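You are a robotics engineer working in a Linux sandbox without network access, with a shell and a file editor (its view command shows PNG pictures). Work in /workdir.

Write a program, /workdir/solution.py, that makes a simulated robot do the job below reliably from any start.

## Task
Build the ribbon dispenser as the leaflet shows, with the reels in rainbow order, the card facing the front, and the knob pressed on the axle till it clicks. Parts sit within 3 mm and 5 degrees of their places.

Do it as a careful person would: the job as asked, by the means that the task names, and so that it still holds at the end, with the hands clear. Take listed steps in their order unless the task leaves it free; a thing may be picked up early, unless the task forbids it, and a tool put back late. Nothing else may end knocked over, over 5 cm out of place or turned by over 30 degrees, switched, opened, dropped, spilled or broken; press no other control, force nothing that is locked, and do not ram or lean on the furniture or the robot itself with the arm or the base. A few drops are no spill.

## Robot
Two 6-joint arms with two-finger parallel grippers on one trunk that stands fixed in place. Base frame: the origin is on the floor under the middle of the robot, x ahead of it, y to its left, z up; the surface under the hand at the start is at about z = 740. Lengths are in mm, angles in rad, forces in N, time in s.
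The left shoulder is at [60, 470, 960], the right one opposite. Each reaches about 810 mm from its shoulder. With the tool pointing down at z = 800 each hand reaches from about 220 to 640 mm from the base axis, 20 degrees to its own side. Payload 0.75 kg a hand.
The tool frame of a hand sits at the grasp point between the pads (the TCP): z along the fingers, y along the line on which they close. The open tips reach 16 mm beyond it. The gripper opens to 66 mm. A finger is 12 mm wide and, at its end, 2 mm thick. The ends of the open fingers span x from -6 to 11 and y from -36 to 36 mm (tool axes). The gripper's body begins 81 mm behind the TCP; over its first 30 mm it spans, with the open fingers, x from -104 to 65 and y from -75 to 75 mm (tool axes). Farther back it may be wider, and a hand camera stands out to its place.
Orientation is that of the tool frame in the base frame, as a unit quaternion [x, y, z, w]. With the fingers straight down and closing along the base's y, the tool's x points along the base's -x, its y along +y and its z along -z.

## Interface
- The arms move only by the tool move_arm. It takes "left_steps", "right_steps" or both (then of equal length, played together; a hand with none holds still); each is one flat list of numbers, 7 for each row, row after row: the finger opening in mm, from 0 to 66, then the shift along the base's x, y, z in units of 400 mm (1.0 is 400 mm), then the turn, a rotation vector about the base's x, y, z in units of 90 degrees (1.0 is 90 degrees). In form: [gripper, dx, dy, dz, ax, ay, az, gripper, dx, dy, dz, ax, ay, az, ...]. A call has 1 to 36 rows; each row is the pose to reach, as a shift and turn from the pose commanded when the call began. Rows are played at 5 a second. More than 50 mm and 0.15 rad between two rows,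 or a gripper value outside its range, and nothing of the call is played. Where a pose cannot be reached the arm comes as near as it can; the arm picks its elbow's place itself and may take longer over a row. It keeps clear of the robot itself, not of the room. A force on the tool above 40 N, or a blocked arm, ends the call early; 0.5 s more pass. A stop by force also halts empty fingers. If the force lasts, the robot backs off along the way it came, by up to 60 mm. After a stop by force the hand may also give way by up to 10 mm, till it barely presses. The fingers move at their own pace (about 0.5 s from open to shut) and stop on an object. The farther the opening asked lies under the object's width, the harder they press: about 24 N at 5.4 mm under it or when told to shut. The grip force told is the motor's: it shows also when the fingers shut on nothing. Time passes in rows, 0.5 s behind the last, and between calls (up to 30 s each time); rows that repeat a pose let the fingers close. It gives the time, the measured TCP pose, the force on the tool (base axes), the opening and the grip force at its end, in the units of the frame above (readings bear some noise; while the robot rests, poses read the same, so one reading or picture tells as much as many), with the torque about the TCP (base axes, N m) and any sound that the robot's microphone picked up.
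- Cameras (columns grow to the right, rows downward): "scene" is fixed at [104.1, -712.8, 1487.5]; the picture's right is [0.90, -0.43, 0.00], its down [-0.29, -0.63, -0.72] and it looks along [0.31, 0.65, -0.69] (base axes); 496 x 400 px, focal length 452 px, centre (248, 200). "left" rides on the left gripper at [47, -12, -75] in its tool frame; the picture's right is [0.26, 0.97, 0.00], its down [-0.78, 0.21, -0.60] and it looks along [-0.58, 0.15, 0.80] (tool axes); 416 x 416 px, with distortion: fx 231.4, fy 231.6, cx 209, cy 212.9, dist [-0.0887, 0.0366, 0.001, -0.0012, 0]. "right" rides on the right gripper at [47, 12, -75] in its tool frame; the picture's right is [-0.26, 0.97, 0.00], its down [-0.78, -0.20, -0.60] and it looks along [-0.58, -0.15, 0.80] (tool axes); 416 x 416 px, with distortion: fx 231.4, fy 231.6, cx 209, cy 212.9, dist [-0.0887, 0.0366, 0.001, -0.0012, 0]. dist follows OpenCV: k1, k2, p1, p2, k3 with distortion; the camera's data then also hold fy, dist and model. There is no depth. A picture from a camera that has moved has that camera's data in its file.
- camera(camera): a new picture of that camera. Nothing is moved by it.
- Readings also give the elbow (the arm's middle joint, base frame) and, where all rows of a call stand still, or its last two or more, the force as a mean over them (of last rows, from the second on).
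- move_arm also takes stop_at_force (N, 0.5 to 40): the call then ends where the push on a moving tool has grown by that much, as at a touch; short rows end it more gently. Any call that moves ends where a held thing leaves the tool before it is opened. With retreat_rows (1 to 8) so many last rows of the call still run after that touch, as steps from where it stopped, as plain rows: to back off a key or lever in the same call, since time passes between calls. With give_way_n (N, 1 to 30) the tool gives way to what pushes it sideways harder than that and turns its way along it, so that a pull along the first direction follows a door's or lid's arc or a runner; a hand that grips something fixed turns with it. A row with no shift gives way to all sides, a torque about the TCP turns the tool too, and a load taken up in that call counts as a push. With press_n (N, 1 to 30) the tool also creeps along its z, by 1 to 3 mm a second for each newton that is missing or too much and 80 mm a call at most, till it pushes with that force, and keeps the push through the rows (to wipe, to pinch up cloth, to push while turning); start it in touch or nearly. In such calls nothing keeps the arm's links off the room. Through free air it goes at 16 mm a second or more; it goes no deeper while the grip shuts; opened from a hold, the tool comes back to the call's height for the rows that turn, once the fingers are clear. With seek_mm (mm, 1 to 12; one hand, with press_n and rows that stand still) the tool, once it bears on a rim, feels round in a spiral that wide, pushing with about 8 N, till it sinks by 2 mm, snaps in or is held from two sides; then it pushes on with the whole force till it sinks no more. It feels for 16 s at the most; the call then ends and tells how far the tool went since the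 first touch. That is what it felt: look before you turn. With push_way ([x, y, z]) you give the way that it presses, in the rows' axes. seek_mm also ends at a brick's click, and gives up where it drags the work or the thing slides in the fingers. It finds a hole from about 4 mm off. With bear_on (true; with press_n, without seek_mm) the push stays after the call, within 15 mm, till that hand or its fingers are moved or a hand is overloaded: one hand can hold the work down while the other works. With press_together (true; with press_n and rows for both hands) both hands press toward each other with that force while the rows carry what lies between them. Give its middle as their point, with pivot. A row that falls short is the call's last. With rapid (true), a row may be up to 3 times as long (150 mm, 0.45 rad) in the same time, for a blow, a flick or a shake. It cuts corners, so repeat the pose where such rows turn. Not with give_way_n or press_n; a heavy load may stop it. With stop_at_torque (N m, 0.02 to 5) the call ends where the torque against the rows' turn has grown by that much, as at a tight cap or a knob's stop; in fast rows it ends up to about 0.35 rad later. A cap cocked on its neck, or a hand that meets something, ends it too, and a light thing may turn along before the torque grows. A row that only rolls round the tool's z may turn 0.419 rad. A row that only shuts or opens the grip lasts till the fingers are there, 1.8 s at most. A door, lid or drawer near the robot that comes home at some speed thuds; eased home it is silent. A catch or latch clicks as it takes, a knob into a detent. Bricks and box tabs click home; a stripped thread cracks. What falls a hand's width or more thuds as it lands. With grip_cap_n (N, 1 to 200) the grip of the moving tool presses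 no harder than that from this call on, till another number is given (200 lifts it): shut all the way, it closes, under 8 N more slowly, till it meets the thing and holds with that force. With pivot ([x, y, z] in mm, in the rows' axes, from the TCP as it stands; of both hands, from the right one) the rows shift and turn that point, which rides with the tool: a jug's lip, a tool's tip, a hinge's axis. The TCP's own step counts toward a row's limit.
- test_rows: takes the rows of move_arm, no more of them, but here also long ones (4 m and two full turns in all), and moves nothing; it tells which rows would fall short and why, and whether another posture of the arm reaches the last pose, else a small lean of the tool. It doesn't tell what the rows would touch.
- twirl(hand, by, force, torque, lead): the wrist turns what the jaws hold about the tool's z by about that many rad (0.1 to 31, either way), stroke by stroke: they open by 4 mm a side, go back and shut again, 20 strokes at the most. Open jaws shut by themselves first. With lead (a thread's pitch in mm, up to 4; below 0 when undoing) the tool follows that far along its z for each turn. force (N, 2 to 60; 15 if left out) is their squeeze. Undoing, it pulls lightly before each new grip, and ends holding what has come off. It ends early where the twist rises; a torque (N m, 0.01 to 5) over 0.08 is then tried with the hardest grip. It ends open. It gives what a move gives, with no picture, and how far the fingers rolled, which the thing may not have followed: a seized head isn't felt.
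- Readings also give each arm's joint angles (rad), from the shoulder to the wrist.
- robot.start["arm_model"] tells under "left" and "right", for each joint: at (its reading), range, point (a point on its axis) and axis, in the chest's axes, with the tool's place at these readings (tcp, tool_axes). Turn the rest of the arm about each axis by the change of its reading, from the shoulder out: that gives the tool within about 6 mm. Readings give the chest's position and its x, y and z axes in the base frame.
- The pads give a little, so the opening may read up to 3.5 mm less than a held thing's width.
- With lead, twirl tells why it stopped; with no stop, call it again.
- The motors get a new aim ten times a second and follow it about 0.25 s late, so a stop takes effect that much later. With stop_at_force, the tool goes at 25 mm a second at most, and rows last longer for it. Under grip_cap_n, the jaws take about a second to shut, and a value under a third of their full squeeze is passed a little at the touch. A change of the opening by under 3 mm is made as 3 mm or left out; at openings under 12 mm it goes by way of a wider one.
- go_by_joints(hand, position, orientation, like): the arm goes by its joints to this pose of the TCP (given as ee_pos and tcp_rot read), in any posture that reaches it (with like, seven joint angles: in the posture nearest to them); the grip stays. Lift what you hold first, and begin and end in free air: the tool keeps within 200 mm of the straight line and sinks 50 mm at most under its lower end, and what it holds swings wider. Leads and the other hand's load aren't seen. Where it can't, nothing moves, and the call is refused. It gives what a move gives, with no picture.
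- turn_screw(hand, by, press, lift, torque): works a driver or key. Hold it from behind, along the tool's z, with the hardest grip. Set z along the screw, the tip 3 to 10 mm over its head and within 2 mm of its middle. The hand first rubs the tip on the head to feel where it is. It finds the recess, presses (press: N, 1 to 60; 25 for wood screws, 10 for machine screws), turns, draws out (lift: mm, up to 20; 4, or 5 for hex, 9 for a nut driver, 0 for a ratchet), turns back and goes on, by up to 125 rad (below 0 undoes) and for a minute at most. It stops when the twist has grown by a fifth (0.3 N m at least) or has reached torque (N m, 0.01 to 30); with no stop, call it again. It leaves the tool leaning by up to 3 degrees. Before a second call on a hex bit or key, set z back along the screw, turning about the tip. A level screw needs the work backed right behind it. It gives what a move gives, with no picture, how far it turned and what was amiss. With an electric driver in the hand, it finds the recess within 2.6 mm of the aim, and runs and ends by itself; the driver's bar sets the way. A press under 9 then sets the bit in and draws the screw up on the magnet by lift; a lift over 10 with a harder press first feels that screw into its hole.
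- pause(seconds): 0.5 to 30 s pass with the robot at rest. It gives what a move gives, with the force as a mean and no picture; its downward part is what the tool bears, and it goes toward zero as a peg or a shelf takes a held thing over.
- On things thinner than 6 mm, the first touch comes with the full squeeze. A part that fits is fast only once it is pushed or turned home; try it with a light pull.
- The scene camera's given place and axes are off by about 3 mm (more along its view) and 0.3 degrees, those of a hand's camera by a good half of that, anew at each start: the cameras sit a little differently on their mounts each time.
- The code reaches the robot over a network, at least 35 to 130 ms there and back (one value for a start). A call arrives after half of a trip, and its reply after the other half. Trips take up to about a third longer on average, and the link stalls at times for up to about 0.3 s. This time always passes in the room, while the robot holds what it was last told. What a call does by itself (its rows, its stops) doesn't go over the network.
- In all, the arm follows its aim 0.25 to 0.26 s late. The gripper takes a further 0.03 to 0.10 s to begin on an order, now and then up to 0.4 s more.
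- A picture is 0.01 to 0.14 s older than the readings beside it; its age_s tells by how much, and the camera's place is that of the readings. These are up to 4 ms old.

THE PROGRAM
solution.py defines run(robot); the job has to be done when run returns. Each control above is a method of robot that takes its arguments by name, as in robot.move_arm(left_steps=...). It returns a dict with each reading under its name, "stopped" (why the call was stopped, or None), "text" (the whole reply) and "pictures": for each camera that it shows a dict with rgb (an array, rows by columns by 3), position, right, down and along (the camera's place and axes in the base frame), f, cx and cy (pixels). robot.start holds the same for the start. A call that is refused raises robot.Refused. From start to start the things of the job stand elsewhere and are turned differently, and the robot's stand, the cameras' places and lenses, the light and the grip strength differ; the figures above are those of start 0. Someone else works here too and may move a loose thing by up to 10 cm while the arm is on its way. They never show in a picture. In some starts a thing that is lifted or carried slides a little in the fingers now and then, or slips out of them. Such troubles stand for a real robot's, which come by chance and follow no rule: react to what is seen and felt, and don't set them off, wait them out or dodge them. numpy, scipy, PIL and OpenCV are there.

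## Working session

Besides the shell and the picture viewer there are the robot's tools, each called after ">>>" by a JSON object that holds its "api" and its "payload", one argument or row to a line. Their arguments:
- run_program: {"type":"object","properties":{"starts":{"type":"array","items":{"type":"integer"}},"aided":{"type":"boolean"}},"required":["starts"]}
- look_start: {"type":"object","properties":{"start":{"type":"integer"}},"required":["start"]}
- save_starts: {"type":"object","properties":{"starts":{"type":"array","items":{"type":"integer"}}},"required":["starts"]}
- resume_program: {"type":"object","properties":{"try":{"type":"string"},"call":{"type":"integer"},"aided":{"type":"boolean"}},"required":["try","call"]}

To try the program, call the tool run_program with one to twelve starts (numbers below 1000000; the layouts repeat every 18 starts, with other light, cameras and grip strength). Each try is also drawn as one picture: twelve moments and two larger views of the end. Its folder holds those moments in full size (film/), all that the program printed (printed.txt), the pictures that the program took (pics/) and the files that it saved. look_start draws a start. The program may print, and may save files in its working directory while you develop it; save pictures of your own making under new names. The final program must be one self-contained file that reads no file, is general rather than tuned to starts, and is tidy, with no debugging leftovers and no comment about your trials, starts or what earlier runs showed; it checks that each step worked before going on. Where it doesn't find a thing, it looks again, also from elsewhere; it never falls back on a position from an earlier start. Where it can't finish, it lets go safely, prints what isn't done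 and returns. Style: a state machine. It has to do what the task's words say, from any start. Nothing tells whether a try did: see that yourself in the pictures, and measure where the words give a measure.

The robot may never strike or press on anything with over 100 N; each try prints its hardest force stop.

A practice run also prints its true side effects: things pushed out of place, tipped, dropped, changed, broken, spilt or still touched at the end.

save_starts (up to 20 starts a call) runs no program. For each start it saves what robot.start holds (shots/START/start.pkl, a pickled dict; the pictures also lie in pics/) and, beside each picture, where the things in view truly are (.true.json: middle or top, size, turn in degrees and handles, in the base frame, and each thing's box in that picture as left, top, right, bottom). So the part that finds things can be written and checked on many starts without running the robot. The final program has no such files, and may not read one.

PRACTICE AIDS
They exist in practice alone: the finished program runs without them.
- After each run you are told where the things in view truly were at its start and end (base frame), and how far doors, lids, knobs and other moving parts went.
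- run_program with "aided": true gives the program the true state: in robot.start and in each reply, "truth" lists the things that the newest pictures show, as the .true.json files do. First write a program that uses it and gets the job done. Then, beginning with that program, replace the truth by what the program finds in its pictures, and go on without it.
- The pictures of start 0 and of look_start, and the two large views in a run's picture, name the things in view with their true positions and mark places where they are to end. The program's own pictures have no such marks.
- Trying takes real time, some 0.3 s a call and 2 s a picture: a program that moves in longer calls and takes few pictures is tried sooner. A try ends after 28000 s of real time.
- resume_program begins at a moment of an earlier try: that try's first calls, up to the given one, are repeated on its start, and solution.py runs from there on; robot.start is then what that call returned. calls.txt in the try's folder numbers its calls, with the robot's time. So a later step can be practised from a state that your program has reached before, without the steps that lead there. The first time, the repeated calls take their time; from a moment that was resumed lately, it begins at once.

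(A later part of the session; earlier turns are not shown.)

```bash
cd /workdir; ls; wc -l src/*; cat build.py; cat t62.py; cat /tmp/p.py
```

```text
ba0.py
ba1.py
ba2.py
base.py
build.py
crop.py
dev.py
dry.py
e1.py
e2.py
e3.py
e4.py
e5.py
e6.py
ends.py
k.sh
kits.py
lib.py
models.py
mont.py
off.py
pics
plot.py
rg.sh
runs
sheet.py
shots
sm.sh
solution.py
src
src_bak1
src_bak2
src_bak3
src_bak4
src_bak5
st.sh
start0
t1.py
t10.py
t11.py
t12.py
t13.py
t14.py
t15.py
t16.py
t17.py
t18.py
t19.py
t2.py
t20.py
t21.py
t22.py
t23.py
t24.py
t25.py
t26.py
t27.py
t28.py
t29.py
t3.py
t30.py
t31.py
t32.py
t33.py
t34.py
t35.py
t36.py
t4.py
t40.py
t41.py
t42.py
t5.py
t50.py
t51.py
t52.py
t53.py
t6.py
t60.py
t61.py
t62.py
t7.py
t8.py
t9.py
tmp
vis.py
x1.py
x2.py
x3.py
x4.py
x5.py
x6.py
xlib.py
   180 src/a_geometry.py
   198 src/b_shapes.py
   192 src/c_vision.py
    72 src/d_survey.py
   224 src/e_arm.py
   210 src/f_plan.py
   215 src/g_scene.py
   748 src/h_job.py
  2039 total
import sys,glob
"python3 build.py [final | dev [extra.py] [KEY=VALUE ...]]"
src='\n\n'.join(open(f).read() for f in sorted(glob.glob('/workdir/src/*.py')))
if sys.argv[1]!='final':
    src+=open('/workdir/dev.py').read()
    for a in sys.argv[2:]:
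        src+='\n'+(open(a).read() if a.endswith('.py') else a)+'\n'
compile(src,'solution.py','exec')
open('/workdir/solution.py','w').write(src); print(len(src.split('\n')),'lines')
import sys,glob,os,pickle,numpy as np
from PIL import Image
os.chdir('/workdir/tmp')
G={'__name__':'solution'}; exec(open('/workdir/solution.py').read(),G); globals().update({k:v for k,v in G.items() if not k.startswith('__')})
DEV.overlay=False
class Fake:
    def camera(s,camera): return s.reply
DEV.robot=fake=Fake()
for d in sorted(glob.glob('/workdir/runs/0*_start*')):
    if os.path.basename(d)[:3] not in ('037','044','050'): continue
    L=[l for l in open(d+'/log.txt') if '===== put guide bar' in l]
    if not L: continue
    c=int(L[0].split(']')[0][1:]); job=_U(open(d+'/ck/%d.pkl'%c,'rb')).load(); rec=pickle.load(open(d+'/rec.pkl','rb'))
    pics=sorted([p for p in glob.glob(d+'/pics/*.png') if not os.path.basename(p).startswith('000')],key=lambda p:int(os.path.basename(p).split('_')[0]))
    cams=[r[0] for r in rec if r[1]=='camera']; assert len(cams)==len(pics),(len(cams),len(pics))
    bar=job.scene.bar; arm=bar.arm.other
    for n,name,k,q in rec:
        if n<=c: continue
        if name!='camera': job.rig.note(q,True)
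        elif k['camera']==arm.name: break
    q['pictures'][arm.name]['rgb']=np.array(Image.open(pics[cams.index(n)]).convert('RGB')); fake.reply=q
    pic=arm.look(); job.survey.loosen('stand',2,1); job.scene.locate(arm,pic,'stand')
    cov=bar.cov+carried(spread([.6,8,.6],[5,.6,5]),bar.at); others=job.scene.obstacles(arm.camera,[bar]); M=[(BAR,np.eye(4))]
    fit=_match(pic,M,others,inv(arm.camera)@job.scene.pose(bar),cov,12)
    xs=np.arange(-50,51,1.); out=[]
    spots=np.array([[s*PIN_X+x,y,8] for s in (-1,1) for x,y in ((0,0),(-s*7,0),(s*4.5,0),(-s*3,3.8),(-s*3,-3.8))])
    P=apply(fit.pose,(spots+xs[:,None,None]*X).reshape(-1,3))
    light=pic.sample(pic.project(P)[None])[0].sum(1).reshape(len(xs),2,5); ok=pic.clear(P).reshape(len(xs),2,5).all(2)
    dark=(1-light[...,0]/light[...,1:].min(2)); m=(np.maximum(dark,0)*ok).sum(1); k=m.argmax(); far=np.abs(xs-xs[k])>4
    out.append('best %3d %.2f second %.2f zero %.2f %s %s'%(xs[k],m[k],m[far].max(),m[np.abs(xs)<3].max(),(dark[k]*100).astype(int),ok[k]*1))
    print(d[-11:],'%.2f'%fit.score,*out)
def rep(f,a,b):
    s=open(f).read(); assert s.count(a)==1,(f,a,s.count(a)); open(f,'w').write(s.replace(a,b))
```

```bash
cd /workdir; cat src/g_scene.py
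```

```text
# ---------------------------------------------------------------- what stands where

PLACES = {'stand': STAND, 'left mat': LEFT_MAT, 'right mat': RIGHT_MAT}
REGIONS = {'stand': ([310, -230, -np.pi], [630, 210, np.pi]),
           'left mat': ([370, 100, -112 * DEG], [640, 450, -68 * DEG]),
           'right mat': ([410, -510, -112 * DEG], [680, -160, -68 * DEG])}
GOOD, SURE, SEEK_RADIUS = 0.58, 0.64, 85.0
ALONG_PADS = np.array([0, 1, 0, 1, 0, 1])


class Part:
    """A part.  It lies at a pose in its holder, which is a place or an arm, or None if it has gone astray."""

    def __init__(self, name, kind, arm, home, seat=None):
        self.name, self.kind, self.shape, self.arm, self.seat = name, kind, kind.shape, arm, seat
        self.holder, self.at, self.cov, self.grip = arm.name + ' mat', home, None, None


class Scene:
    """Keeps track of the places and the parts, from the pictures."""

    def __init__(self, rig):
        self.rig, self.survey, self.found = rig, rig.survey, set()
        left, right = rig.arms
        self.reels = [Part('reel', REEL_KIND, left, home) for home in REEL_HOMES]
        self.dividers = [Part(f'divider {k + 1}', DIVIDER_KIND, right, home, shift(PITCH * (k - 3), AXLE_Y, AXLE_Z))
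                         for k, home in enumerate(DIVIDER_HOMES)]
        self.axle = Part('axle', AXLE_KIND, right, AXLE_HOME, shift(PLATE_OUT, AXLE_Y, AXLE_Z))
        self.knob = Part('knob', KNOB_KIND, left, KNOB_HOME, shift(-PLATE_OUT, AXLE_Y, AXLE_Z))
        self.bar = Part('guide bar', BAR_KIND, right, BAR_HOME, shift(0, PIN_Y, POST_TOP))
        self.card = Part('card', CARD_KIND, left, CARD_HOME, shift(0, SLOT_Y, DECK))
        self.parts = self.reels + self.dividers + [self.axle, self.knob, self.bar, self.card]

    def frame(self, holder):
        return np.eye(4) if holder is None else holder.hand if isinstance(holder, Arm) else self.survey.place(holder)

    def pose(self, part):
        return self.frame(part.holder) @ part.at

    def grasp(self, part, arm, grip):
        """Notes that the fingers have closed on a part, which squares it between them."""
        off = difference(np.eye(4), part.kind.like(inv(arm.hand) @ self.pose(part), inv(grip.hold)) @ grip.hold)
        part.holder, part.arm, part.at, part.grip = arm, arm, motion(off * ALONG_PADS) @ inv(grip.hold), grip
        part.cov, arm.load = carried(spread(0.35, 0.5), part.at), apply(part.at, part.shape.corners)

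    def leave(self, part, holder):
        """Notes that a part has been left in a place, or nobody knows where."""
        part.holder, part.at, part.arm.load = holder, inv(self.frame(holder)) @ self.pose(part), NO_LOAD

    def obstacles(self, camera, parts=(), place=None):
        """All but some parts and a place, in the frame of a camera."""
        things = [(TRUNK, np.eye(4))] + [(PLACES[name], self.survey.place(name)) for name in self.found if name != place]
        things += [(p.shape, self.pose(p)) for p in self.parts
                   if p not in parts and (p.holder in self.found or isinstance(p.holder, Arm))]
        return [(shape, inv(camera) @ T) for shape, T in things]

    def room(self, points, radii=0.0):
        """The least gap between some balls and the table or the things on it."""
        gaps = [points[:, 2] - TABLE]
        for shape, T in self.obstacles(np.eye(4), [part for part in self.parts if isinstance(part.holder, Arm)]):
            if (norm(points - apply(T, shape.middle), axis=1) - radii).min() < shape.radius + 20:
                gaps.append(shape.distance(apply(inv(T), points)))
        return (np.min(gaps, 0) - radii).min()

    def group(self, name):
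        """A place with the parts that help to find it."""
        parts = [p for p in self.parts if p.holder == name != 'stand']
        return parts, [(PLACES[name], np.eye(4))] + [(p.shape, p.at) for p in parts]

    def locate(self, arm, picture, name):
        """Finds a place near where it is expected.  True if it is there."""
        parts, members = self.group(name)
        others = self.obstacles(arm.camera, parts, name)
        prior, cov = self.survey.expect(arm, name)
        fit = match(picture, members, others, prior, cov, 40)
        if fit.score > GOOD:
            self.survey.absorb(arm, name, prior, cov, fit)
        return fit.score > GOOD

    def search(self, arm, picture, name):
        """Finds a place anywhere in its region.  True if it is in the picture."""
        parts, members = self.group(name)
        camera = arm.camera
        low, high = REGIONS[name]
        places = flat_pose(*RANDOM.uniform(low, high, (90000 if name == 'stand' else 40000, 3)).T, HEIGHTS[name])
        loaded = [(part.shape, part.at) for part in self.parts if part.holder == name and part not in parts]
        others = self.obstacles(arm.camera, [part for part in self.parts if part.holder == name], name)
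        before, fits = (self.survey.x.copy(), self.survey.P.copy()), []
        for start in picture.scan(thinned(top_edges(members + loaded), 140), inv(camera) @ places, 6):
            self.survey.put(name, camera @ start, 25, 10)
            prior, cov = self.survey.expect(arm, name)
            fit = picture.fit(lambda T: picture.visible(members, T, others + [(shape, T @ at) for shape, at in loaded]),
                              prior, cov, start, (7, 5, 3, 2, 2))
            fits.append((fit.score * (fit.count > 100), start, prior, cov, fit))
        score, start, prior, cov, fit = max(fits, key=lambda entry: entry[0])
        self.survey.x, self.survey.P = before
        if score > SURE:
            self.survey.put(name, camera @ start, 25, 10)
            self.survey.absorb(arm, name, prior, cov, fit)
            self.found.add(name)
        return score > SURE

    def hunt(self, part, shots, spot):
        """Finds a part that lies anyhow round a spot, in pictures with their cameras' poses.  True if it is there."""
        members = [(part.shape, np.eye(4))]
        ends = [np.eye(4), about(part.shape.middle, Z * np.pi)][:2 - part.kind.flips]
        twins = cKDTree([apply(self.pose(p), p.shape.middle) for p in self.parts if p.shape is part.shape and p is not part]
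                        or [np.zeros(3)])
        grid = np.mgrid[-SEEK_RADIUS:SEEK_RADIUS:4, -SEEK_RADIUS:SEEK_RADIUS:4].reshape(2, -1).T
        places = flat_pose(*(grid + spot[:2]).T, np.zeros(len(grid)), TABLE + MAT_TOP)
        views = [(camera, picture, self.obstacles(camera, [part])) for camera, picture in shots]
        finds = []
        for k, (camera, picture, _) in enumerate(views):
            leads = []
            for rest in resting(part.shape, 120 if part.kind.spins and part.kind.flips else 480):
                edges = thinned(picture.visible(members, inv(camera) @ shift(*spot[:2], TABLE + MAT_TOP) @ rest), 40)
                poses = places @ rest
                poses = inv(camera) @ poses[twins.query(poses[:, :3] @ np.r_[part.shape.middle, 1])[0] > 20]
                if len(edges.points) > 20:
                    marks = picture.rate(edges, poses, 3)
                    leads.append((marks.max(), poses[marks.argmax()], edges))
            leads = [camera @ picture.scan(edges, T[None], 1)[0] for _, T, edges in sorted(leads, key=lambda lead: -lead[0])[:12]]
            for T in [lead @ end for lead in leads for end in ends]:
                cov, fits = spread(10, 8), []
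                for at, image, others in views[k:] + views[:k]:
                    fits.append(match(image, members, others, inv(at) @ T, cov, 20))
                    if fits[0].score < GOOD:
                        break
                    if fits[-1].score > GOOD:
                        T, cov = at @ fits[-1].pose, fits[-1].cov + spread(0.5, 1)
                if twins.query(apply(T, part.shape.middle))[0] > 14 and self.room(apply(T, part.shape.points)) > -5.5:
                    finds.append((np.mean(sorted([0, 0] + [fit.score for fit in fits])[-2:]), T))
        score, T = max(finds, key=lambda find: find[0], default=(0, None))
        if score > SURE:
            part.at = T
        return score > SURE

    def compare(self, arm, picture, part, rests):
        """How well a part shows at each of some poses in the stand, as a list of one; empty if it is hidden."""
        members, others = [(CROWN if part.shape is DIVIDER else part.shape, np.eye(4))], self.obstacles(arm.camera, [part])
        fits = [picture.fit(lambda T: picture.visible(members, T, others), inv(arm.camera) @ self.frame('stand') @ rest,
                            spread([0.8, 1.3, 0.8], 0.9), None, (3, 2)) for rest in rests]
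        return [[fit.score for fit in fits]] if fits[0].count > 12 else []

    def inspect(self, arm, picture, part, cov):
        """Finds a part near where it is expected, and notes its pose.  True if it is there.

        The bar's sides look the same wherever it lies along them, so in doubt it is tried at several places.
        """
        camera, others = arm.camera, self.obstacles(arm.camera, [part])
        fits = {x: match(picture, [(part.shape, np.eye(4))], others, inv(camera) @ self.pose(part) @ shift(x), cov, 12)
                for x in (range(-48, 49, 8) if part is self.bar and cov[3, 3] > 4 else [0])}
        fit = fits[max(fits, key=lambda x: fits[x].score + 0.1 * (x == 0))]
        if fit.score > GOOD:
            part.at, part.cov = inv(self.frame(part.holder)) @ camera @ fit.pose, fit.cov
        return fit.score > GOOD

    def inspect_held(self, arm, picture, part, turns=0.6, shifts=0.6):
        """Finds a part in the fingers, where it may have slid along the pads by so many degrees and mm."""
        across = 0.05 if arm is part.holder else 0.6
        cov = part.cov + carried(spread([across, turns, across], [shifts, across, shifts]), part.at)
        before = part.at
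        found = self.inspect(arm, picture, part, cov)
        if found and arm is not part.holder:
            part.at = motion(difference(np.eye(4), part.at @ inv(before)) * ALONG_PADS) @ before
            part.cov = carried(spread(0.3, 0.3), part.at)
        return found

    def follow(self, part, near, far, *doubt):
        """Finds a part in the fingers in pictures from that hand and from the other.  True if the far one shows it.

        A far fit that spoils the near one is undone.
        """
        arm, members = part.arm, [(part.shape, np.eye(4))]
        others = self.obstacles(arm.camera, [part])

        def score():
            return near.fit(lambda T: near.visible(members, T, others), inv(arm.mount) @ part.at, spread(0.5, 0.5), None, (2, 2)).score

        if not self.inspect_held(arm, near, part):
            self.inspect_held(arm, near, part, 8, 5)
        at, cov, before = part.at, part.cov, score()
        seen = self.inspect_held(arm.other, far, part, *doubt)
        if score() < before - 0.15:
            log('REJECT', doubt, '%.2f %.2f' % (before, score()))
            part.at, part.cov = at, cov
        return seen

    def ribbon_colour(self, arm, picture, reel):
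        """The mean colour of what shows of a reel's ribbon, as a list of one; empty if too little shows."""
        around = np.vstack([ring(circle(0, 0, 24.2, 48), 0, x) for x in (-3, 0, 3)])
        T = inv(arm.camera) @ self.pose(reel)
        points = apply(T, around)
        outward = (around * (0, 1, 1)) @ T[:3, :3].T / 24.2
        shown = picture.clear(points) & (dot(outward, points) < -0.5 * norm(points, axis=1))
        for shape, at in self.obstacles(arm.camera, [reel]):
            shown &= ~shape.hides(inv(at)[:3, 3], apply(inv(at), points), -2.0)
        return [np.median(picture.sample(picture.project(points[shown])[None])[0], 0)] if shown.sum() > 12 else []


def match(picture, members, others, prior, cov, least):
    """Fits a group to a picture, starting from several poses if need be.  Too few edges give no score."""
    def edges_at(T):
        return picture.visible(members, T, others)

    def scored(start):
        fit = picture.fit(edges_at, prior, cov, start)
        return fit._replace(score=fit.score * (fit.count >= least))

    best = scored(prior)
    edges = edges_at(prior)
    if best.score < 0.8 and len(edges.points) >= least:
        starts = picture.scan(thinned(edges, 120), scattered(prior, cov * 1.5, 4000), 3)
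        best = max([best] + [scored(start) for start in starts], key=lambda fit: fit.score)
    return best
```

```bash
cd /workdir; cat src/h_job.py
```

```text
# ---------------------------------------------------------------- the job

OVER_STAND, PATIENCE = TABLE + 92, 7
ASIDES = [(0, 0), (0, -1.5), (0, 0), (2, -1), (-2, -1), (0, 2), (3, 0), (-3, 0), (0, -3), (0, 0)]
RAINBOW = {'red': (161, 51, 52), 'orange': (207, 115, 44), 'yellow': (224, 173, 60), 'green': (64, 102, 49),
           'teal': (66, 143, 140), 'blue': (56, 85, 145), 'purple': (104, 65, 123), 'pink': (190, 110, 130)}


def hues(colours):
    """Colours without their brightness, and without the cast that they have in common."""
    logs = np.log(np.array(colours, float) + 8)
    logs -= logs.mean(1, keepdims=True)
    return logs - logs.mean(0)


def viewpoint(arm, target, distance, heading, tilt):
    """The hand's pose that has the target in the half of the picture that the fingers leave free."""
    T = hand_turn(heading * DEG, tilt * DEG)
    return shift(*(target - apply(T @ arm.mount, unit([0, -0.45, 1]) * distance))) @ T


class Job:
    """The state machine.  Each state is a method that returns the next one."""

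    def __init__(self, robot):
        self.rig = Rig(robot)
        self.scene, self.survey = Scene(self.rig), self.rig.survey
        self.left, self.right = self.rig.arms
        self.todo, self.hold, self.berth, self.troubles = list(self.scene.parts), None, None, 0

    def run(self, state):
        while state:
            try:
                state = self.enter(state)
            except (Trouble, self.rig.robot.Refused) as trouble:
                print(f'Trouble: {trouble}.')
                log('TROUBLE', trouble)
                self.troubles += 1
                state = self.recover if self.troubles <= PATIENCE else self.give_up

    def enter(self, state):
        return state()

    @property
    def stand(self):
        return self.survey.place('stand')

    def park(self, arm):
        arm.travel(shift(260, 400 * arm.side, 990) @ hand_turn(0, 0))
        arm.restate()

    def use(self, arm):
        """Clears the other arm out of the way."""
        if arm.other.hand[1, 3] * arm.other.side < 380:
            self.park(arm.other)
        return arm

    # ------------------------------------------------------------ looking

    def overviews(self, arm):
        for x, y, distance, heading, tilt in ((470, 170, 470, -15, 22), (480, 300, 430, 0, 22), (450, 30, 400, -35, 25),
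                                              (540, 230, 380, -5, 30), (440, -60, 380, -45, 30)):
            target = np.array([x + 30 * (arm.side < 0), y * arm.side - 60 * (arm.side < 0), TABLE])
            yield viewpoint(arm, target, distance, heading * arm.side, tilt)

    def viewpoints(self, arm, target, distance):
        """Poses from which the arm can look at a target, the easiest first."""
        away = target - shoulder(arm.side)
        outward = np.arctan2(away[1], away[0]) / DEG
        views = [(abs(aside) / 3 + abs(tilt - 20), viewpoint(arm, target, distance, outward + aside, tilt))
                 for aside in range(-75, 76, 15) for tilt in range(0, 51, 10)]
        limit = self.survey.place('left mat')[0, 3] + 110
        return [T for _, T in sorted(views, key=lambda view: view[0])
                if margin(arm.side, T) > 10 and T[2, 3] > 860 and T[0, 3] < limit
                and not TRUNK.hides((T @ arm.mount)[:3, 3], np.array([[target[0] - 60, target[1], TABLE]]), 0)[0]]

    def middle(self, name):
        return apply(self.survey.place(name), PLACES[name].middle)

    def round_about(self, arm, target, distance):
        """Three poses from which the arm sees a target from different sides."""
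        views = self.viewpoints(arm, target, distance)
        chosen = views[:1]
        while 0 < len(chosen) < 3:
            chosen.append(max(views, key=lambda T: min(norm(offset(T, other)[:3]) for other in chosen)))
        return chosen

    def side_views(self, arm, part, target, hands=()):
        """Three poses, clear of the given hands, from which the arm sees a part at a target slantwise."""
        middle, faces = apply(target, part.shape.middle), (target @ part.kind.hold)[:3, 1]

        def room(T):
            return min([100] + [apart(arm.side, T, hand) for hand in hands])

        def worth(T):
            sight = unit(middle - apply(T, arm.mount[:3, 3]))
            return room(T) / 300 + sight[2] / 2 - abs(abs(unit(sight * (1, 1, 0)) @ faces) - 0.78)

        views = [T for T in self.viewpoints(arm, middle + Z * 25, 300) if room(T) > 45]
        return sorted(views, key=worth, reverse=True)[:12:5]

    def see(self, arm, name):
        """Takes a picture and finds a place in it."""
        picture = arm.look()
        if not self.scene.locate(arm, picture, name):
            raise Trouble(f'the {name} is not where it was')
        return picture

    def look_around(self):
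        for arm in self.rig.arms:
            self.park(arm)
        for arm in self.rig.arms:
            mat = arm.name + ' mat'
            for T in self.overviews(arm):
                arm.travel(T)
                picture = arm.look()
                for name in (mat, 'stand'):
                    if name not in self.scene.found:
                        self.scene.search(arm, picture, name)
                if mat in self.scene.found:
                    break
            else:
                raise Trouble(f'the {mat} was not found')
            self.park(arm)
        if 'stand' not in self.scene.found:
            self.find('stand')
        return self.calibrate

    def calibrate(self):
        """Looks at the mats and the stand from several sides, and tells the reels by their colours."""
        colours = {reel: [] for reel in self.scene.reels}
        for arm in self.rig.arms:
            for name, distance in ((arm.name + ' mat', 280), ('stand', 260)):
                for T in self.round_about(arm, self.middle(name), distance):
                    arm.travel(T)
                    picture = arm.look()
                    if (self.scene.locate(arm, picture, name) or self.scene.search(arm, picture, name)) and name == 'left mat':
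                        for reel in colours:
                            colours[reel] += self.scene.ribbon_colour(arm, picture, reel)
            self.park(arm)
        if not all(colours.values()):
            raise Trouble('not all reels were seen')
        seen = hues([np.median(samples, 0) for samples in colours.values()])
        order = linear_sum_assignment(norm(hues(list(RAINBOW.values()))[:, None] - seen, axis=2) ** 2)[1]
        reels = self.todo[:8] = [self.scene.reels[k] for k in order]
        for k, (colour, reel) in enumerate(zip(RAINBOW, reels)):
            reel.name, reel.seat = f'{colour} reel', shift(PITCH * (k - 3.5), AXLE_Y, AXLE_Z)
        reels[0].kind = reels[-1].kind = END_REEL_KIND
        return self.choose

    def find(self, name):
        """Looks for a place that may have been moved, from near by and then from afar."""
        arms = [arm for arm in self.rig.arms if name in ('stand', arm.name + ' mat') and not self.tied(arm)]
        for arm in sorted(arms, key=lambda arm: len(arm.load)):
            near = self.round_about(arm, self.middle(name), 320) if name in self.scene.found else []
            for T in near + list(self.overviews(arm)):
                arm.travel(T)
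                picture = arm.look()
                self.survey.loosen(name, 6, 2)
                if self.scene.locate(arm, picture, name) or self.scene.search(arm, picture, name):
                    return self.park(arm)
            self.park(arm)
        if arms:
            raise Trouble(f'the {name} was not found')

    # ------------------------------------------------------------ the order of work

    def ease(self, part):
        """The function that gives, for poses of the stand, the margin with which a part can be put in."""
        grips = [part.grip] if part.holder is part.arm else [grip for _, grip in part.kind.takes(part.arm.side, self.scene.pose(part))]
        if not grips:
            raise Trouble(f'the {part.name} is out of reach')
        holds = [hold for _, hold in part.kind.puts([grip.tilt for grip in grips])]

        def margins(stands):
            best = np.max([part.kind.ease(part.arm.side, stands @ part.seat, hold, part.kind.stations) for hold in holds], 0)
            if part is self.scene.knob:
                return np.minimum(best, np.max([AXLE_KIND.ease(-1, stands @ self.scene.axle.seat, grip.hold) for grip in BACKINGS], 0))
            return best
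        return margins

    def choose(self):
        if not self.todo:
            return self.finish
        part = self.todo[0]
        if part.holder is None:
            return self.seek
        if part.holder == 'stand' and part.kind.drops:
            return self.square
        if part.holder == 'stand' and part is self.scene.knob:
            return self.push_knob
        if part.holder is not part.arm:
            return self.take if self.captive(part) or self.ease(part)(self.stand) >= 0 else self.drag_stand
        if part.grip.tilt is None:
            return self.hand_over
        if self.ease(part)(self.stand) < -12 and not self.captive(part):
            return self.drag_stand
        self.hold = part.kind.best_put(part.arm.side, self.stand @ part.seat, part.grip.tilt)[1]
        return {self.scene.axle: self.thread, self.scene.knob: self.mount_knob}.get(part, self.put)

    def drag_stand(self):
        """Drags the stand by an end plate to where the hands reach it."""
        floor = Floor(self.survey.place('left mat'), self.survey.place('right mat'))
        sides = [arm.side for arm in self.rig.arms if not len(arm.load)]
        side, hold, end = plan_drag(floor, self.stand, [self.ease(part) for part in self.todo], sides)
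        arm = self.use(self.left if side > 0 else self.right)
        arm.opening = WIDE
        arm.travel(raised(self.stand @ hold, 100))
        for height in (60, 42):
            self.survey.loosen('stand', 2, 1)
            self.see(arm, 'stand')
            arm.glide(raised(self.stand @ hold, height))
        arm.lower(self.stand @ hold, 0, 7)
        arm.pinch(PLATE_WIDTH + 1.5, 'stand')
        self.survey.loosen('stand', 2, 2)
        self.scene.locate(arm, arm.look(), 'stand')
        grip, now = inv(self.stand) @ arm.hand, np.r_[self.stand[:2, 3], yaw_of(self.stand)]
        d = np.r_[end[:2] - now[:2], wrapped(end[2] - now[2])]
        try:
            for share in np.linspace(0, 1, int(norm(d * [1, 1, 150]) / 30) + 2):
                arm.glide(flat_pose(*(now + d * share), HEIGHTS['stand'] + 3) @ grip)
            arm.glide(flat_pose(*end, HEIGHTS['stand']) @ grip)
        finally:
            self.survey.put('stand', arm.hand @ inv(grip), 4, 3)
        arm.grip(WIDE)
        arm.rise(12, 30, 60, 100)
        self.see(arm, 'stand')
        return self.choose

    # ------------------------------------------------------------ taking a part

    def reach_for(self, part, grip, slack=None):
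        """Brings the open fingers down round a part.  To a stray part they go along their own line."""
        arm, stray = part.arm, part.holder is None
        along = (self.scene.pose(part) @ grip.hold)[:3, 2]
        slant = (along / along[2] - Z) * stray

        def goal(height=0):
            T = self.scene.pose(part)
            return shift(*(Z + slant) * height) @ (T if stray else flat_pose(T[0, 3], T[1, 3], yaw_of(T), T[2, 3])) @ grip.hold

        arm.opening = WIDE
        arm.travel(raised(goal(42), max(part.kind.lift, 60) - 42))
        for height in (42, 26):
            if not stray:
                self.survey.loosen(part.holder, *((4, 1) if height > 30 else (0.3, 0.1)))
            picture = arm.look() if stray else self.see(arm, part.holder)
            if not self.scene.inspect(arm, picture, part, spread(1.5, 1.5 + stray)):
                if part is self.todo[0] and (self.troubles > 1 or not self.captive(part)):
                    self.scene.leave(part, None)
                raise Trouble(f'the {part.name} is not where it was')
            if height < 30 or slack:
                arm.opening = min(grip.width + (slack or 20), WIDE)
            arm.glide(goal(height))
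        if not arm.lower(goal(), 0, 5, slant):
            raise Trouble(f'the fingers do not get round the {part.name}')

    def lift(self, part, grip):
        """Grips and lifts a part, and looks how it hangs in the fingers."""
        arm = part.arm
        arm.pinch(grip.width, part.name)
        self.scene.grasp(part, arm, grip)
        if not self.captive(part):
            arm.rise(10, 25, part.kind.lift)
        self.scene.inspect_held(arm, arm.look(), part, 1.5, 1)
        return self.choose

    def take(self):
        part = self.todo[0]
        kind, side = part.kind, self.use(part.arm).side
        takes = [(cost + kind.best_put(side, self.stand @ part.seat, grip.tilt)[0], grip)
                 for cost, grip in kind.takes(side, self.scene.pose(part))]
        if not takes:
            raise Trouble(f'the {part.name} is out of reach')
        grip = min(takes, key=lambda take: take[0])[1]
        self.reach_for(part, grip, kind.slack if part.holder == 'stand' else None)
        return self.lift(part, grip)

    # ------------------------------------------------------------ a part that has gone astray

    def seek(self):
        """Looks for a part that has fallen or been moved, where it last was and then round about."""
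        part = self.todo[0]
        last = apply(part.at, part.shape.middle)
        for aside in np.r_[[(0, 0)], circle(0, 0, 1.6 * SEEK_RADIUS, 6)]:
            spot, shots = np.r_[last[:2] + aside, TABLE + 20], []
            arm = self.use(self.left if spot[1] > 0 else self.right)
            for T in self.round_about(arm, spot, 260):
                arm.travel(T)
                picture = arm.look()
                for name in PLACES:
                    self.scene.locate(arm, picture, name)
                shots.append((arm.camera, picture))
            if self.scene.hunt(part, shots, spot):
                log('FOUND', show(part.at))
                return self.pick_up
        raise Trouble(f'the {part.name} was not found')

    def pick_up(self):
        """Picks up a stray part with a grip that has room, with one that does to put it in if there is any."""
        part, options = self.todo[0], []
        for arm in self.rig.arms if len(part.kind.stations) == 1 else [part.arm]:
            for grip in part.kind.grips():
                T = part.at @ grip.hold
                ease = part.kind.ease(arm.side, part.at, grip.hold)
                if T[2, 2] < -0.6 and ease > -5:
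                    cost = 70 * T[2, 2] + 40 * (grip.tilt is None) + 10 * (arm is not part.arm) - min(ease, 20)
                    cost += RANDOM.uniform(0, 2 + 10 * self.troubles)
                    for slack in (20, 8):
                        room = self.scene.room(*swept_by_hand(T, min(grip.width + slack, WIDE)))
                        if room > 0:
                            options.append((cost - 15 * min(room, 3) - slack / 2, arm, grip, slack))
< truncated lines 313-441 >
...drop < 3.5

    def put(self):
        part = self.todo[0]
        arm, kind, side = part.arm, part.kind, self.lean(part)
        inward = -np.sign(part.seat[0, 3]) * kind.drops

        def target(height=0):
            return self.stand @ shift(inward * (0.1 + max(height - 22, 0) * 0.12)) @ part.seat @ leaning(side)

        def goal(height=0):
            return self.carried_to(part, target(height))

        self.use(arm).travel(raised(goal(kind.lift), kind.lift))
        for _ in range(4):
            self.post_witness(part, target())
            self.watch(part)
            arm.glide(raised(goal(kind.lift - 12), kind.lift - 12))
            for height, step in ((kind.gate + 26, 9), (kind.gate + 10, 5.5)):
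                arm.lower(goal(height), height, step, self.stand[:3, 0] * inward * 0.12)
                self.watch(part)
            arm.lower(goal(), kind.gate)
            if self.centre(part, target()):
                if kind.drops or (self.slide_in(part, target(), side) if side else self.sink(part, target(), -1.5)):
                    log('DOWN', part.name, self.miss(part, target()).mean(0))
                    return self.let_go
            arm.rise(10, kind.lift - (arm.hand[2, 3] - goal()[2, 3]))
        raise Trouble(f'the {part.name} did not go in')

    def square(self):
        """Squeezes an end reel that has stuck above its seat flat against the end plate, so that it drops in."""
        part = self.todo[0]
        arm, width = self.use(part.arm), part.kind.width + PLATE_OUT - PLATE_IN
        pair = shift(np.sign(part.seat[0, 3]) * (PLATE_OUT - width / 2), AXLE_Y, AXLE_Z + 10.5)
        hold = part.kind.best_put(arm.side, self.stand @ pair, 0)[1]
        arm.opening = WIDE
        arm.travel(raised(self.stand @ pair @ hold, 70))
        for height in (42, 24):
            self.survey.loosen('stand', 2, 1)
            self.see(arm, 'stand')
            arm.glide(raised(self.stand @ pair @ hold, height))
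        arm.opening = width + 22
        arm.lower(self.stand @ pair @ hold, 0, 5)
        arm.grip(0, 4)
        part.at = part.seat
        self.draw_out(arm, 14)
        return self.confirm

    # ------------------------------------------------------------ the axle and its knob

    def tip(self):
        """Where the axle's tip is, from the mouth of the hole in the right end plate."""
        axle = self.scene.axle
        return apply(inv(self.stand @ axle.seat) @ self.scene.pose(axle), -X * AXLE_LENGTH)

    def captive(self, part):
        """Whether a part can't be lifted: the axle once it is in the stand, the knob once it is on the axle."""
        if part is self.scene.knob:
            miss = self.miss(part, self.stand @ part.seat).mean(0)
            return miss[0] > -10 and norm(miss[1:]) < 20
        return part is self.scene.axle and self.tip()[0] < 0 and norm(self.tip()[1:]) < 20

    def tied(self, arm):
        return self.todo[0].holder is arm and self.captive(self.todo[0])

    def dock(self, part, end, mouth):
        """Brings an end of a part along the axle's line and a little past a mouth.  False if it does not come to the mouth.

        The shoulder sticks in short moves, so it is the wrist that keeps the end on the line.
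        """
        arm, along = part.arm, self.stand[:3, 0] * part.arm.side

        def ahead(hand):
            way = apply(self.stand, mouth) - apply(hand @ part.at, end)
            return way @ along, way - along * (way @ along)

        for gap in (9, 7, 5.5, 4.5, 3.5, 3, 2.5, 2.5, 2.5, -1.5, -5):
            distance, aside = ahead(arm.hand)
            log('DOCK', gap, '%.1f' % distance, aside @ self.stand[:3, :3])
            if gap < 0 < distance and norm(aside) > 2.5:
                return False
            if gap < 0 or distance > 4.5 or norm(aside) > 1:
                T = swayed(arm.hand, apply(arm.hand @ part.at, end), aside, along)
                arm.glide(shift(*along * (ahead(T)[0] - gap)) @ T)
        return True

    def thread(self):
        """Feeds the axle through the stand.  Where its tip catches, it is drawn back and aimed anew."""
        axle, arm = self.scene.axle, self.right

        def goal(depth, aside=(0, 0)):
            slope = np.cross(-X, np.r_[0, aside]) / max(depth, 60)
            return self.carried_to(axle, self.stand @ axle.seat @ turn(slope) @ shift(AXLE_LENGTH - depth))

        if not self.captive(axle):
            self.berth = self.stand
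            self.use(arm).travel(raised(goal(-31), 60))
        self.post_witness(axle, self.stand @ axle.seat @ shift(70))
        self.watch(axle, 2, 1)
        if not self.captive(axle):
            arm.lower(goal(-31), 0, 12)
            arm.glide(goal(-20))
            self.watch(axle)
        for aside in ASIDES:
            while -self.tip()[0] < AXLE_LENGTH - 4:
                if norm(offset(self.berth, self.stand)[3:]) > 80:
                    raise Trouble('the axle pushes the stand along')
                if self.tip()[0] < 0:
                    depths = np.minimum(np.array([6, 12, 18]) - self.tip()[0], AXLE_LENGTH + 2)
                elif self.dock(axle, -X * AXLE_LENGTH, axle.seat[:3, 3]):
                    depths = [9]
                else:
                    raise Trouble('the axle does not come to its hole')
                for depth in depths:
                    arm.glide(goal(depth, aside))
                self.watch(axle, 4, 1.5)
                log('TIP', depths[-1], self.tip(), 'stand', show(self.stand))
                if norm(self.tip()[1:]) > 15:
                    raise Trouble('the axle is astray')
                if -self.tip()[0] < depths[-1] - 6:
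                    break
            else:
                return self.let_go
            arm.glide(goal(-self.tip()[0] - 12))
            self.watch(axle, 4, 1.5)
        raise Trouble('the axle does not go through')

    def reach_end(self, part, grips):
        """Brings a hand to the head of the axle or to the knob on it, with the first grip that is in easy reach."""
        self.reach_for(part, max(grips, key=lambda grip: min(part.kind.ease(part.arm.side, self.stand @ part.seat, grip.hold), 20)))

    def mount_knob(self):
        """Holds the axle by its head, and sets the knob on its tip."""
        knob, axle, left = self.scene.knob, self.scene.axle, self.left

        def target(gap):
            return self.stand @ knob.seat @ shift(-gap)

        def goal(gap):
            return self.carried_to(knob, target(gap))

        self.use(left).travel(raised(goal(34), 38))
        self.post_witness(knob, raised(target(34), 20))
        self.watch(knob, 2, 1)
        self.park(self.right)
        self.reach_end(axle, BACKINGS)
        self.right.pinch(AXLE_KIND.width, axle.name)
        self.watch(knob, 2, 1)
        left.lower(goal(26), 0, 6, self.stand[:3, 0] * -0.2)
        self.watch(knob)
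        if self.dock(knob, np.zeros(3), apply(axle.seat, -X * AXLE_LENGTH)):
            for gap in (6, 4):
                left.glide(raised(goal(gap), 0.5))
                log('TIP', self.miss(knob, target(0)).mean(0), 'right', apply(inv(self.stand), self.right.hand[:3, 3]))
        if not self.captive(knob):
            raise Trouble('the knob does not go on the axle')
        return self.press

    def push_knob(self):
        """Sets shut fingers behind the axle and behind a knob that sits loosely on it.  They can't slip as a grip may."""
        for part, grips in ((self.scene.knob, KNOB_PUSHES), (self.scene.axle, AXLE_PUSHES)):
            self.reach_end(part, grips)
            part.arm.grip(0)
        return self.press

    def press(self):
        """Presses the hands together, harder and harder till the knob clicks, and keeps them on the axle's line."""
        arms, along, clicks = self.rig.arms, self.stand[:3, 0], self.rig.clicks
        readings, commands = ({arm: getattr(arm, name) for arm in arms} for name in ('reading', 'command'))
        for force in np.r_[8, 8:24:3, 24:35 if self.left.empty else 30]:
            paths = {}
            for arm in arms:
                astray = offset(arm.reading, readings[arm])
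                advance = np.clip((force + arm.force @ along * arm.side) * 0.4, 0, 4) * (norm(arm.force) < 35)
                astray[3:] += along * (advance * arm.side / 0.7 - astray[3:] @ along)
                paths[arm] = [moved(arm.command, astray * 0.7)] * 3
            whole = self.rig.play(paths)
            log('TIP', force, self.miss(self.scene.knob, self.stand @ self.scene.knob.seat).mean(0), 'right', apply(inv(self.stand), self.right.hand[:3, 3]), self.left.force @ self.stand[:3, :3], self.right.force @ self.stand[:3, :3], [showd(offset(readings[arm], arm.reading))[-18:] for arm in arms], [offset(commands[arm], arm.command)[3:] @ self.stand[:3, :3] for arm in arms])
            if not whole or self.rig.clicks > clicks:
                break
        if whole:
            eased = {arm: shift(*offset(readings[arm], arm.reading)[3:] - 2 * arm.side * along) @ commands[arm] for arm in arms}
            self.rig.play({arm: [between(arm.command, eased[arm], share) for share in (0.3, 0.6, 0.8, 1, 1)] for arm in arms})
        log('TIP eased', self.miss(self.scene.knob, self.stand @ self.scene.knob.seat).mean(0), 'right', apply(inv(self.stand), self.right.hand[:3, 3]), self.left.force @ self.stand[:3, :3], self.right.force @ self.stand[:3, :3])
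        for arm in arms:
            arm.learn(1)
        if self.rig.clicks == clicks:
            start = self.left.hand
            for _ in range(4):
                if offset(self.left.hand, start)[3:] @ along < 1.5:
                    self.left.glide(shift(*-3 * along) @ start)
            raise Trouble('the knob did not click')
        self.scene.axle.at = self.scene.axle.seat
        self.survey.loosen('stand', 5, 2)
        self.draw_out(self.right, AXLE_KIND.slack)
        return self.let_go

    # ------------------------------------------------------------ after a part is in

    def draw_out(self, arm, slack):
        """Opens the fingers a little, and lifts them clear of the stand."""
        arm.grip(min(arm.width + slack, WIDE))
        arm.rise(10, max(22, OVER_STAND - arm.hand[2, 3]))
        arm.opening = WIDE
        arm.rise(50)

    def let_go(self):
        part = self.todo[0]
        part.holder, part.at = 'stand', part.kind.like(part.seat, inv(self.stand) @ self.scene.pose(part))
        self.draw_out(part.arm, part.kind.slack)
        return self.confirm

    def confirm(self):
        """Looks whether the part has come to rest in its seat or otherwise.  If otherwise, it is put in again."""
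        part = self.todo[0]
        rests = [part.at] + [part.seat @ T for T in part.kind.mishaps]
        scores, mean, shows = [], np.zeros(len(rests)), np.zeros(len(rests), bool)
        self.survey.loosen('stand', 3, 1)
        for view in [None] + self.side_views(part.arm, part, self.stand @ part.seat):
            arm = part.arm.other if view is None else self.use(part.arm)
            if view is not None:
                arm.travel(view)
            picture = arm.look()
            if self.scene.locate(arm, picture, 'stand'):
                scores += self.scene.compare(arm, picture, part, rests)
            if scores:
                mean, shows = np.mean(scores, 0), np.max(scores, 0) > part.kind.least
            log('SEATED', part.name, arm.name, (np.array(scores[-1:]) * 100).astype(int))
            if shows[0] and mean[0] > max(0.6, mean[1:].max() + 0.08):
                break
        if not shows[0] or mean[0] < mean.max() - 0.05:
            part.at = rests[mean.argmax()]
            if not shows.any() and not self.captive(part):
                self.scene.leave(part, None)
            raise Trouble(f'the {part.name} does not sit right')
        self.todo.pop(0)
        self.troubles = 0
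        return self.choose

    def finish(self):
        for arm in self.rig.arms:
            self.park(arm)
        print('The dispenser is built.')

    # ------------------------------------------------------------ trouble

    def withdraw(self, arm):
        """Brings a hand to its resting place, with the part that it holds."""
        part = self.todo[0]
        if part.holder is arm and part is self.scene.knob and self.captive(part):
            part.holder, part.at = 'stand', part.seat @ shift(-5)
        elif part.holder is arm and arm.empty:
            self.scene.leave(part, 'stand' if self.captive(part) else None)
        if self.tied(arm):
            return
        if part.holder is not arm:
            if arm.hand[2, 3] < OVER_STAND + 20:
                self.draw_out(arm, 6 if part is not self.scene.knob else KNOB_KIND.slack)
            arm.opening = WIDE
        elif arm.hand[2, 3] < OVER_STAND + 50:
            if part is self.scene.knob and norm(self.miss(part, self.stand @ part.seat).mean(0)) < 25:
                arm.glide(self.carried_to(part, self.stand @ part.seat @ shift(-30)))
            arm.rise(10, OVER_STAND + 60 - arm.hand[2, 3])
        self.park(arm)

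    def recover(self):
        """Draws the hands back, and looks for the stand and the mats anew."""
        for arm in self.rig.arms:
            self.withdraw(arm)
        part = self.todo[0]
        if part.seat is None:
            return self.look_around
        if self.troubles > 2 and part.holder is not part.arm and not self.captive(part):
            self.scene.leave(part, None)
        for name in PLACES:
            self.find(name)
        return self.choose

    def set_down(self, part):
        """Lets go of a part where it is if the stand bears it, and else on a free spot of a mat or the table."""
        arm = part.arm
        if not self.captive(part):
            points = apply(arm.hand @ part.at, part.shape.points[::5])
            moves = [shift(x - arm.hand[0, 3], y * arm.side - arm.hand[1, 3], TABLE + MAT_TOP - points[:, 2].min())
                     for x in range(340, 500, 20) for y in range(-60, 440, 20)]
            goal = max(moves, key=lambda T: min(margin(arm.side, T @ arm.hand), self.scene.room(apply(T, points) + Z * 20))) @ arm.hand
            self.use(arm).travel(raised(goal, 60))
            arm.lower(goal, -MAT_TOP, 5)
        self.scene.leave(part, None)
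        self.draw_out(arm, part.kind.slack)

    def give_up(self):
        """Puts down what is in hand, clears the hands and tells what is left."""
        part = self.todo[0]
        for arm in self.rig.arms:
            try:
                self.withdraw(arm)
                if part.holder is arm:
                    self.set_down(part)
                    self.park(arm)
            except (Trouble, self.rig.robot.Refused) as trouble:
                print(f'The {arm.name} hand is not clear: {trouble}.')
        print('Not done:', ', '.join(part.name for part in self.todo) + '.')


def run(robot):
    job = Job(robot)
    job.run(job.look_around)
```

```bash
cd /workdir; sed -n 311,443p src/h_job.py
```

```text
                        if room > 0:
                            options.append((cost - 15 * min(room, 3) - slack / 2, arm, grip, slack))
        if not options:
            raise Trouble(f'no hand gets at the {part.name}')
        _, part.arm, grip, slack = min(options, key=lambda option: option[0])
        log('PICK', len(options), _, part.arm.name, grip.width, grip.tilt, slack, show(part.at @ grip.hold))
        self.use(part.arm)
        self.reach_for(part, grip, slack)
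        return self.lift(part, grip)

    def hand_over(self):
        """Passes a part to the other hand, which takes it by its faces."""
        part = self.todo[0]
        giver, taker = part.arm, part.arm.other
        place, grip = plan_handover(giver.side, part.at, part.kind)
        log('MEET', show(place), grip.tilt, show(place @ inv(part.at)), show(place @ grip.hold))

        def goal(back):
            return self.scene.pose(part) @ grip.hold @ shift(z=-back)

        self.park(giver)
        self.use(giver).travel(place @ inv(part.at))
        taker.opening = WIDE
        taker.travel(goal(70))
        try:
            for back, doubt in ((50, spread(5, 4)), (32, spread(1.5, 1.5))):
                taker.glide(goal(back))
                if not self.scene.inspect(taker, taker.look(), part, doubt):
                    raise Trouble(f'the {part.name} is not seen in the other hand')
            taker.opening = grip.width + 24
            for back in (30, 22, 15, 10, 6, 3, 0, 0):
                taker.glide(goal(back))
            taker.pinch(grip.width, part.name)
            self.scene.grasp(part, taker, grip)
        finally:
            free = part.arm.other
            free.grip(WIDE)
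            start = free.hand
            for back in (10, 25, 70):
                free.glide(start @ shift(z=-back))
        self.scene.inspect_held(taker, taker.look(), part, 3, 2)
        self.park(giver)
        self.park(taker)
        return self.choose

    # ------------------------------------------------------------ a part in the hand

    def post_witness(self, part, target):
        """Brings the other hand to where its camera sees from the side how a part hangs in the fingers."""
        arm, near = part.arm.other, part.arm.look()
        for T in self.side_views(arm, part, target, (part.arm.hand, self.carried_to(part, target))):
            if not arm.way_to(T):
                continue
            arm.travel(T)
            far = arm.look()
            self.survey.loosen('stand', 2, 1)
            if self.scene.locate(arm, far, 'stand') and self.scene.follow(part, near, far, 8, 5):
                return

    def watch(self, part, shifts=0.5, turns=0.3):
        """Has both cameras find the stand, which may have moved by so much, and the part in the hand."""
        self.survey.loosen('stand', shifts, turns)
        pictures = {arm: arm.look() for arm in (part.arm, part.arm.other)}
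        if part.arm.empty:
            raise Trouble(f'the {part.name} is not in the hand')
        if not any([self.scene.locate(arm, picture, 'stand') for arm, picture in pictures.items()]):
            self.survey.loosen('stand', 5, 2)
            if not any([self.scene.locate(arm, picture, 'stand') for arm, picture in pictures.items()]):
                raise Trouble('the stand is not where it was')
        self.scene.follow(part, *pictures.values())

    def carried_to(self, part, target):
        """The pose of the hand that has the part at a target, held about as planned."""
        return part.kind.like(target, target @ self.hold @ part.at) @ inv(part.at)

    def miss(self, part, target):
        """How far each corner of the part's bottom lies from where it would at the target, along the stand's axes."""
        now = part.kind.like(self.scene.pose(part), target)
        feet = part.shape.corners[part.shape.corners[:, 2] == part.shape.low[2]]
        return (apply(now, feet) - apply(target, feet)) @ self.stand[:3, :3]

    def foot(self, part):
        return apply(self.scene.pose(part), part.shape.middle) + Z * (part.shape.low - part.shape.middle)

    # ------------------------------------------------------------ putting a part in from above

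    def lean(self, part):
        """The side to which a divider leans as it goes in, so that its tab enters corner first; 0 for other parts."""
        if part.kind is not DIVIDER_KIND:
            return 0
        hands = {side: self.carried_to(part, self.stand @ part.seat @ leaning(side)) for side in (-1, 1)}
        return max(hands, key=lambda side: min(margin(part.arm.side, raised(hands[side], 70)), 20) - 10 * hands[side][2, 2])

    def centre(self, part, target):
        """Swings a part to hang right over the target.  True if it does."""
        for _ in range(5):
            miss = self.miss(part, target) * (1, 1, 0)
            log('GATE', part.name, self.miss(part, target).mean(0))
            if (np.abs(miss[:, :2]) < part.kind.play).all():
                return True
            foot, skew = self.foot(part), offset(part.arm.hand, self.carried_to(part, target))[2]
            part.arm.glide(swayed(about(foot, Z * skew) @ part.arm.hand, foot, self.stand[:3, :3] @ -miss.mean(0)))
        return False

    def sink(self, part, target, height):
        """Lowers a part to a height over the target.  Where it bears on a rim, the wrist rocks it.  True if it is down."""
        arm, goal = part.arm, self.carried_to(part, target)
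        for reach in (0, 5, 9):
            if reach:
                sways = np.outer([0.5, 1, 0.5, 0, -0.5, -1, -0.5, 0, 0], reach * goal[:3, 1])
                log('SWEEP', reach, self.miss(part, target).mean(0))
                arm.rock(raised(goal, arm.hand[2, 3] - goal[2, 3] - 3), self.foot(part), sways)
                log('SWEPT', self.miss(part, target).mean(0))
            arm.lower(goal, height)
            if arm.hand[2, 3] - goal[2, 3] < max(height, 0) + part.kind.falls:
                return True
        return False

    def slide_in(self, part, target, side):
        """Dips a leaning divider's low corner into the slot, slides it to the slot's end, and lowers the other corner."""
        arm, goal = part.arm, self.carried_to(part, target)
        corner = apply(target, TAB_CORNER * (1, side, 1))
        over = swayed(goal, corner, 6.5 * side * self.stand[:3, 1])
        drop = corner[2] - apply(over @ inv(goal), corner)[2]
        if not self.sink(part, target, 3 + drop / 2):
            return False
        log('SWAY', self.miss(part, target).mean(0))
        arm.glide(raised(over, arm.hand[2, 3] - goal[2, 3]))
        arm.lower(raised(over, drop), -3, 3)
        log('SWAYED', self.miss(part, target).mean(0))
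        return arm.hand[2, 3] - over[2, 3] - drop < 3.5

    def put(self):
```

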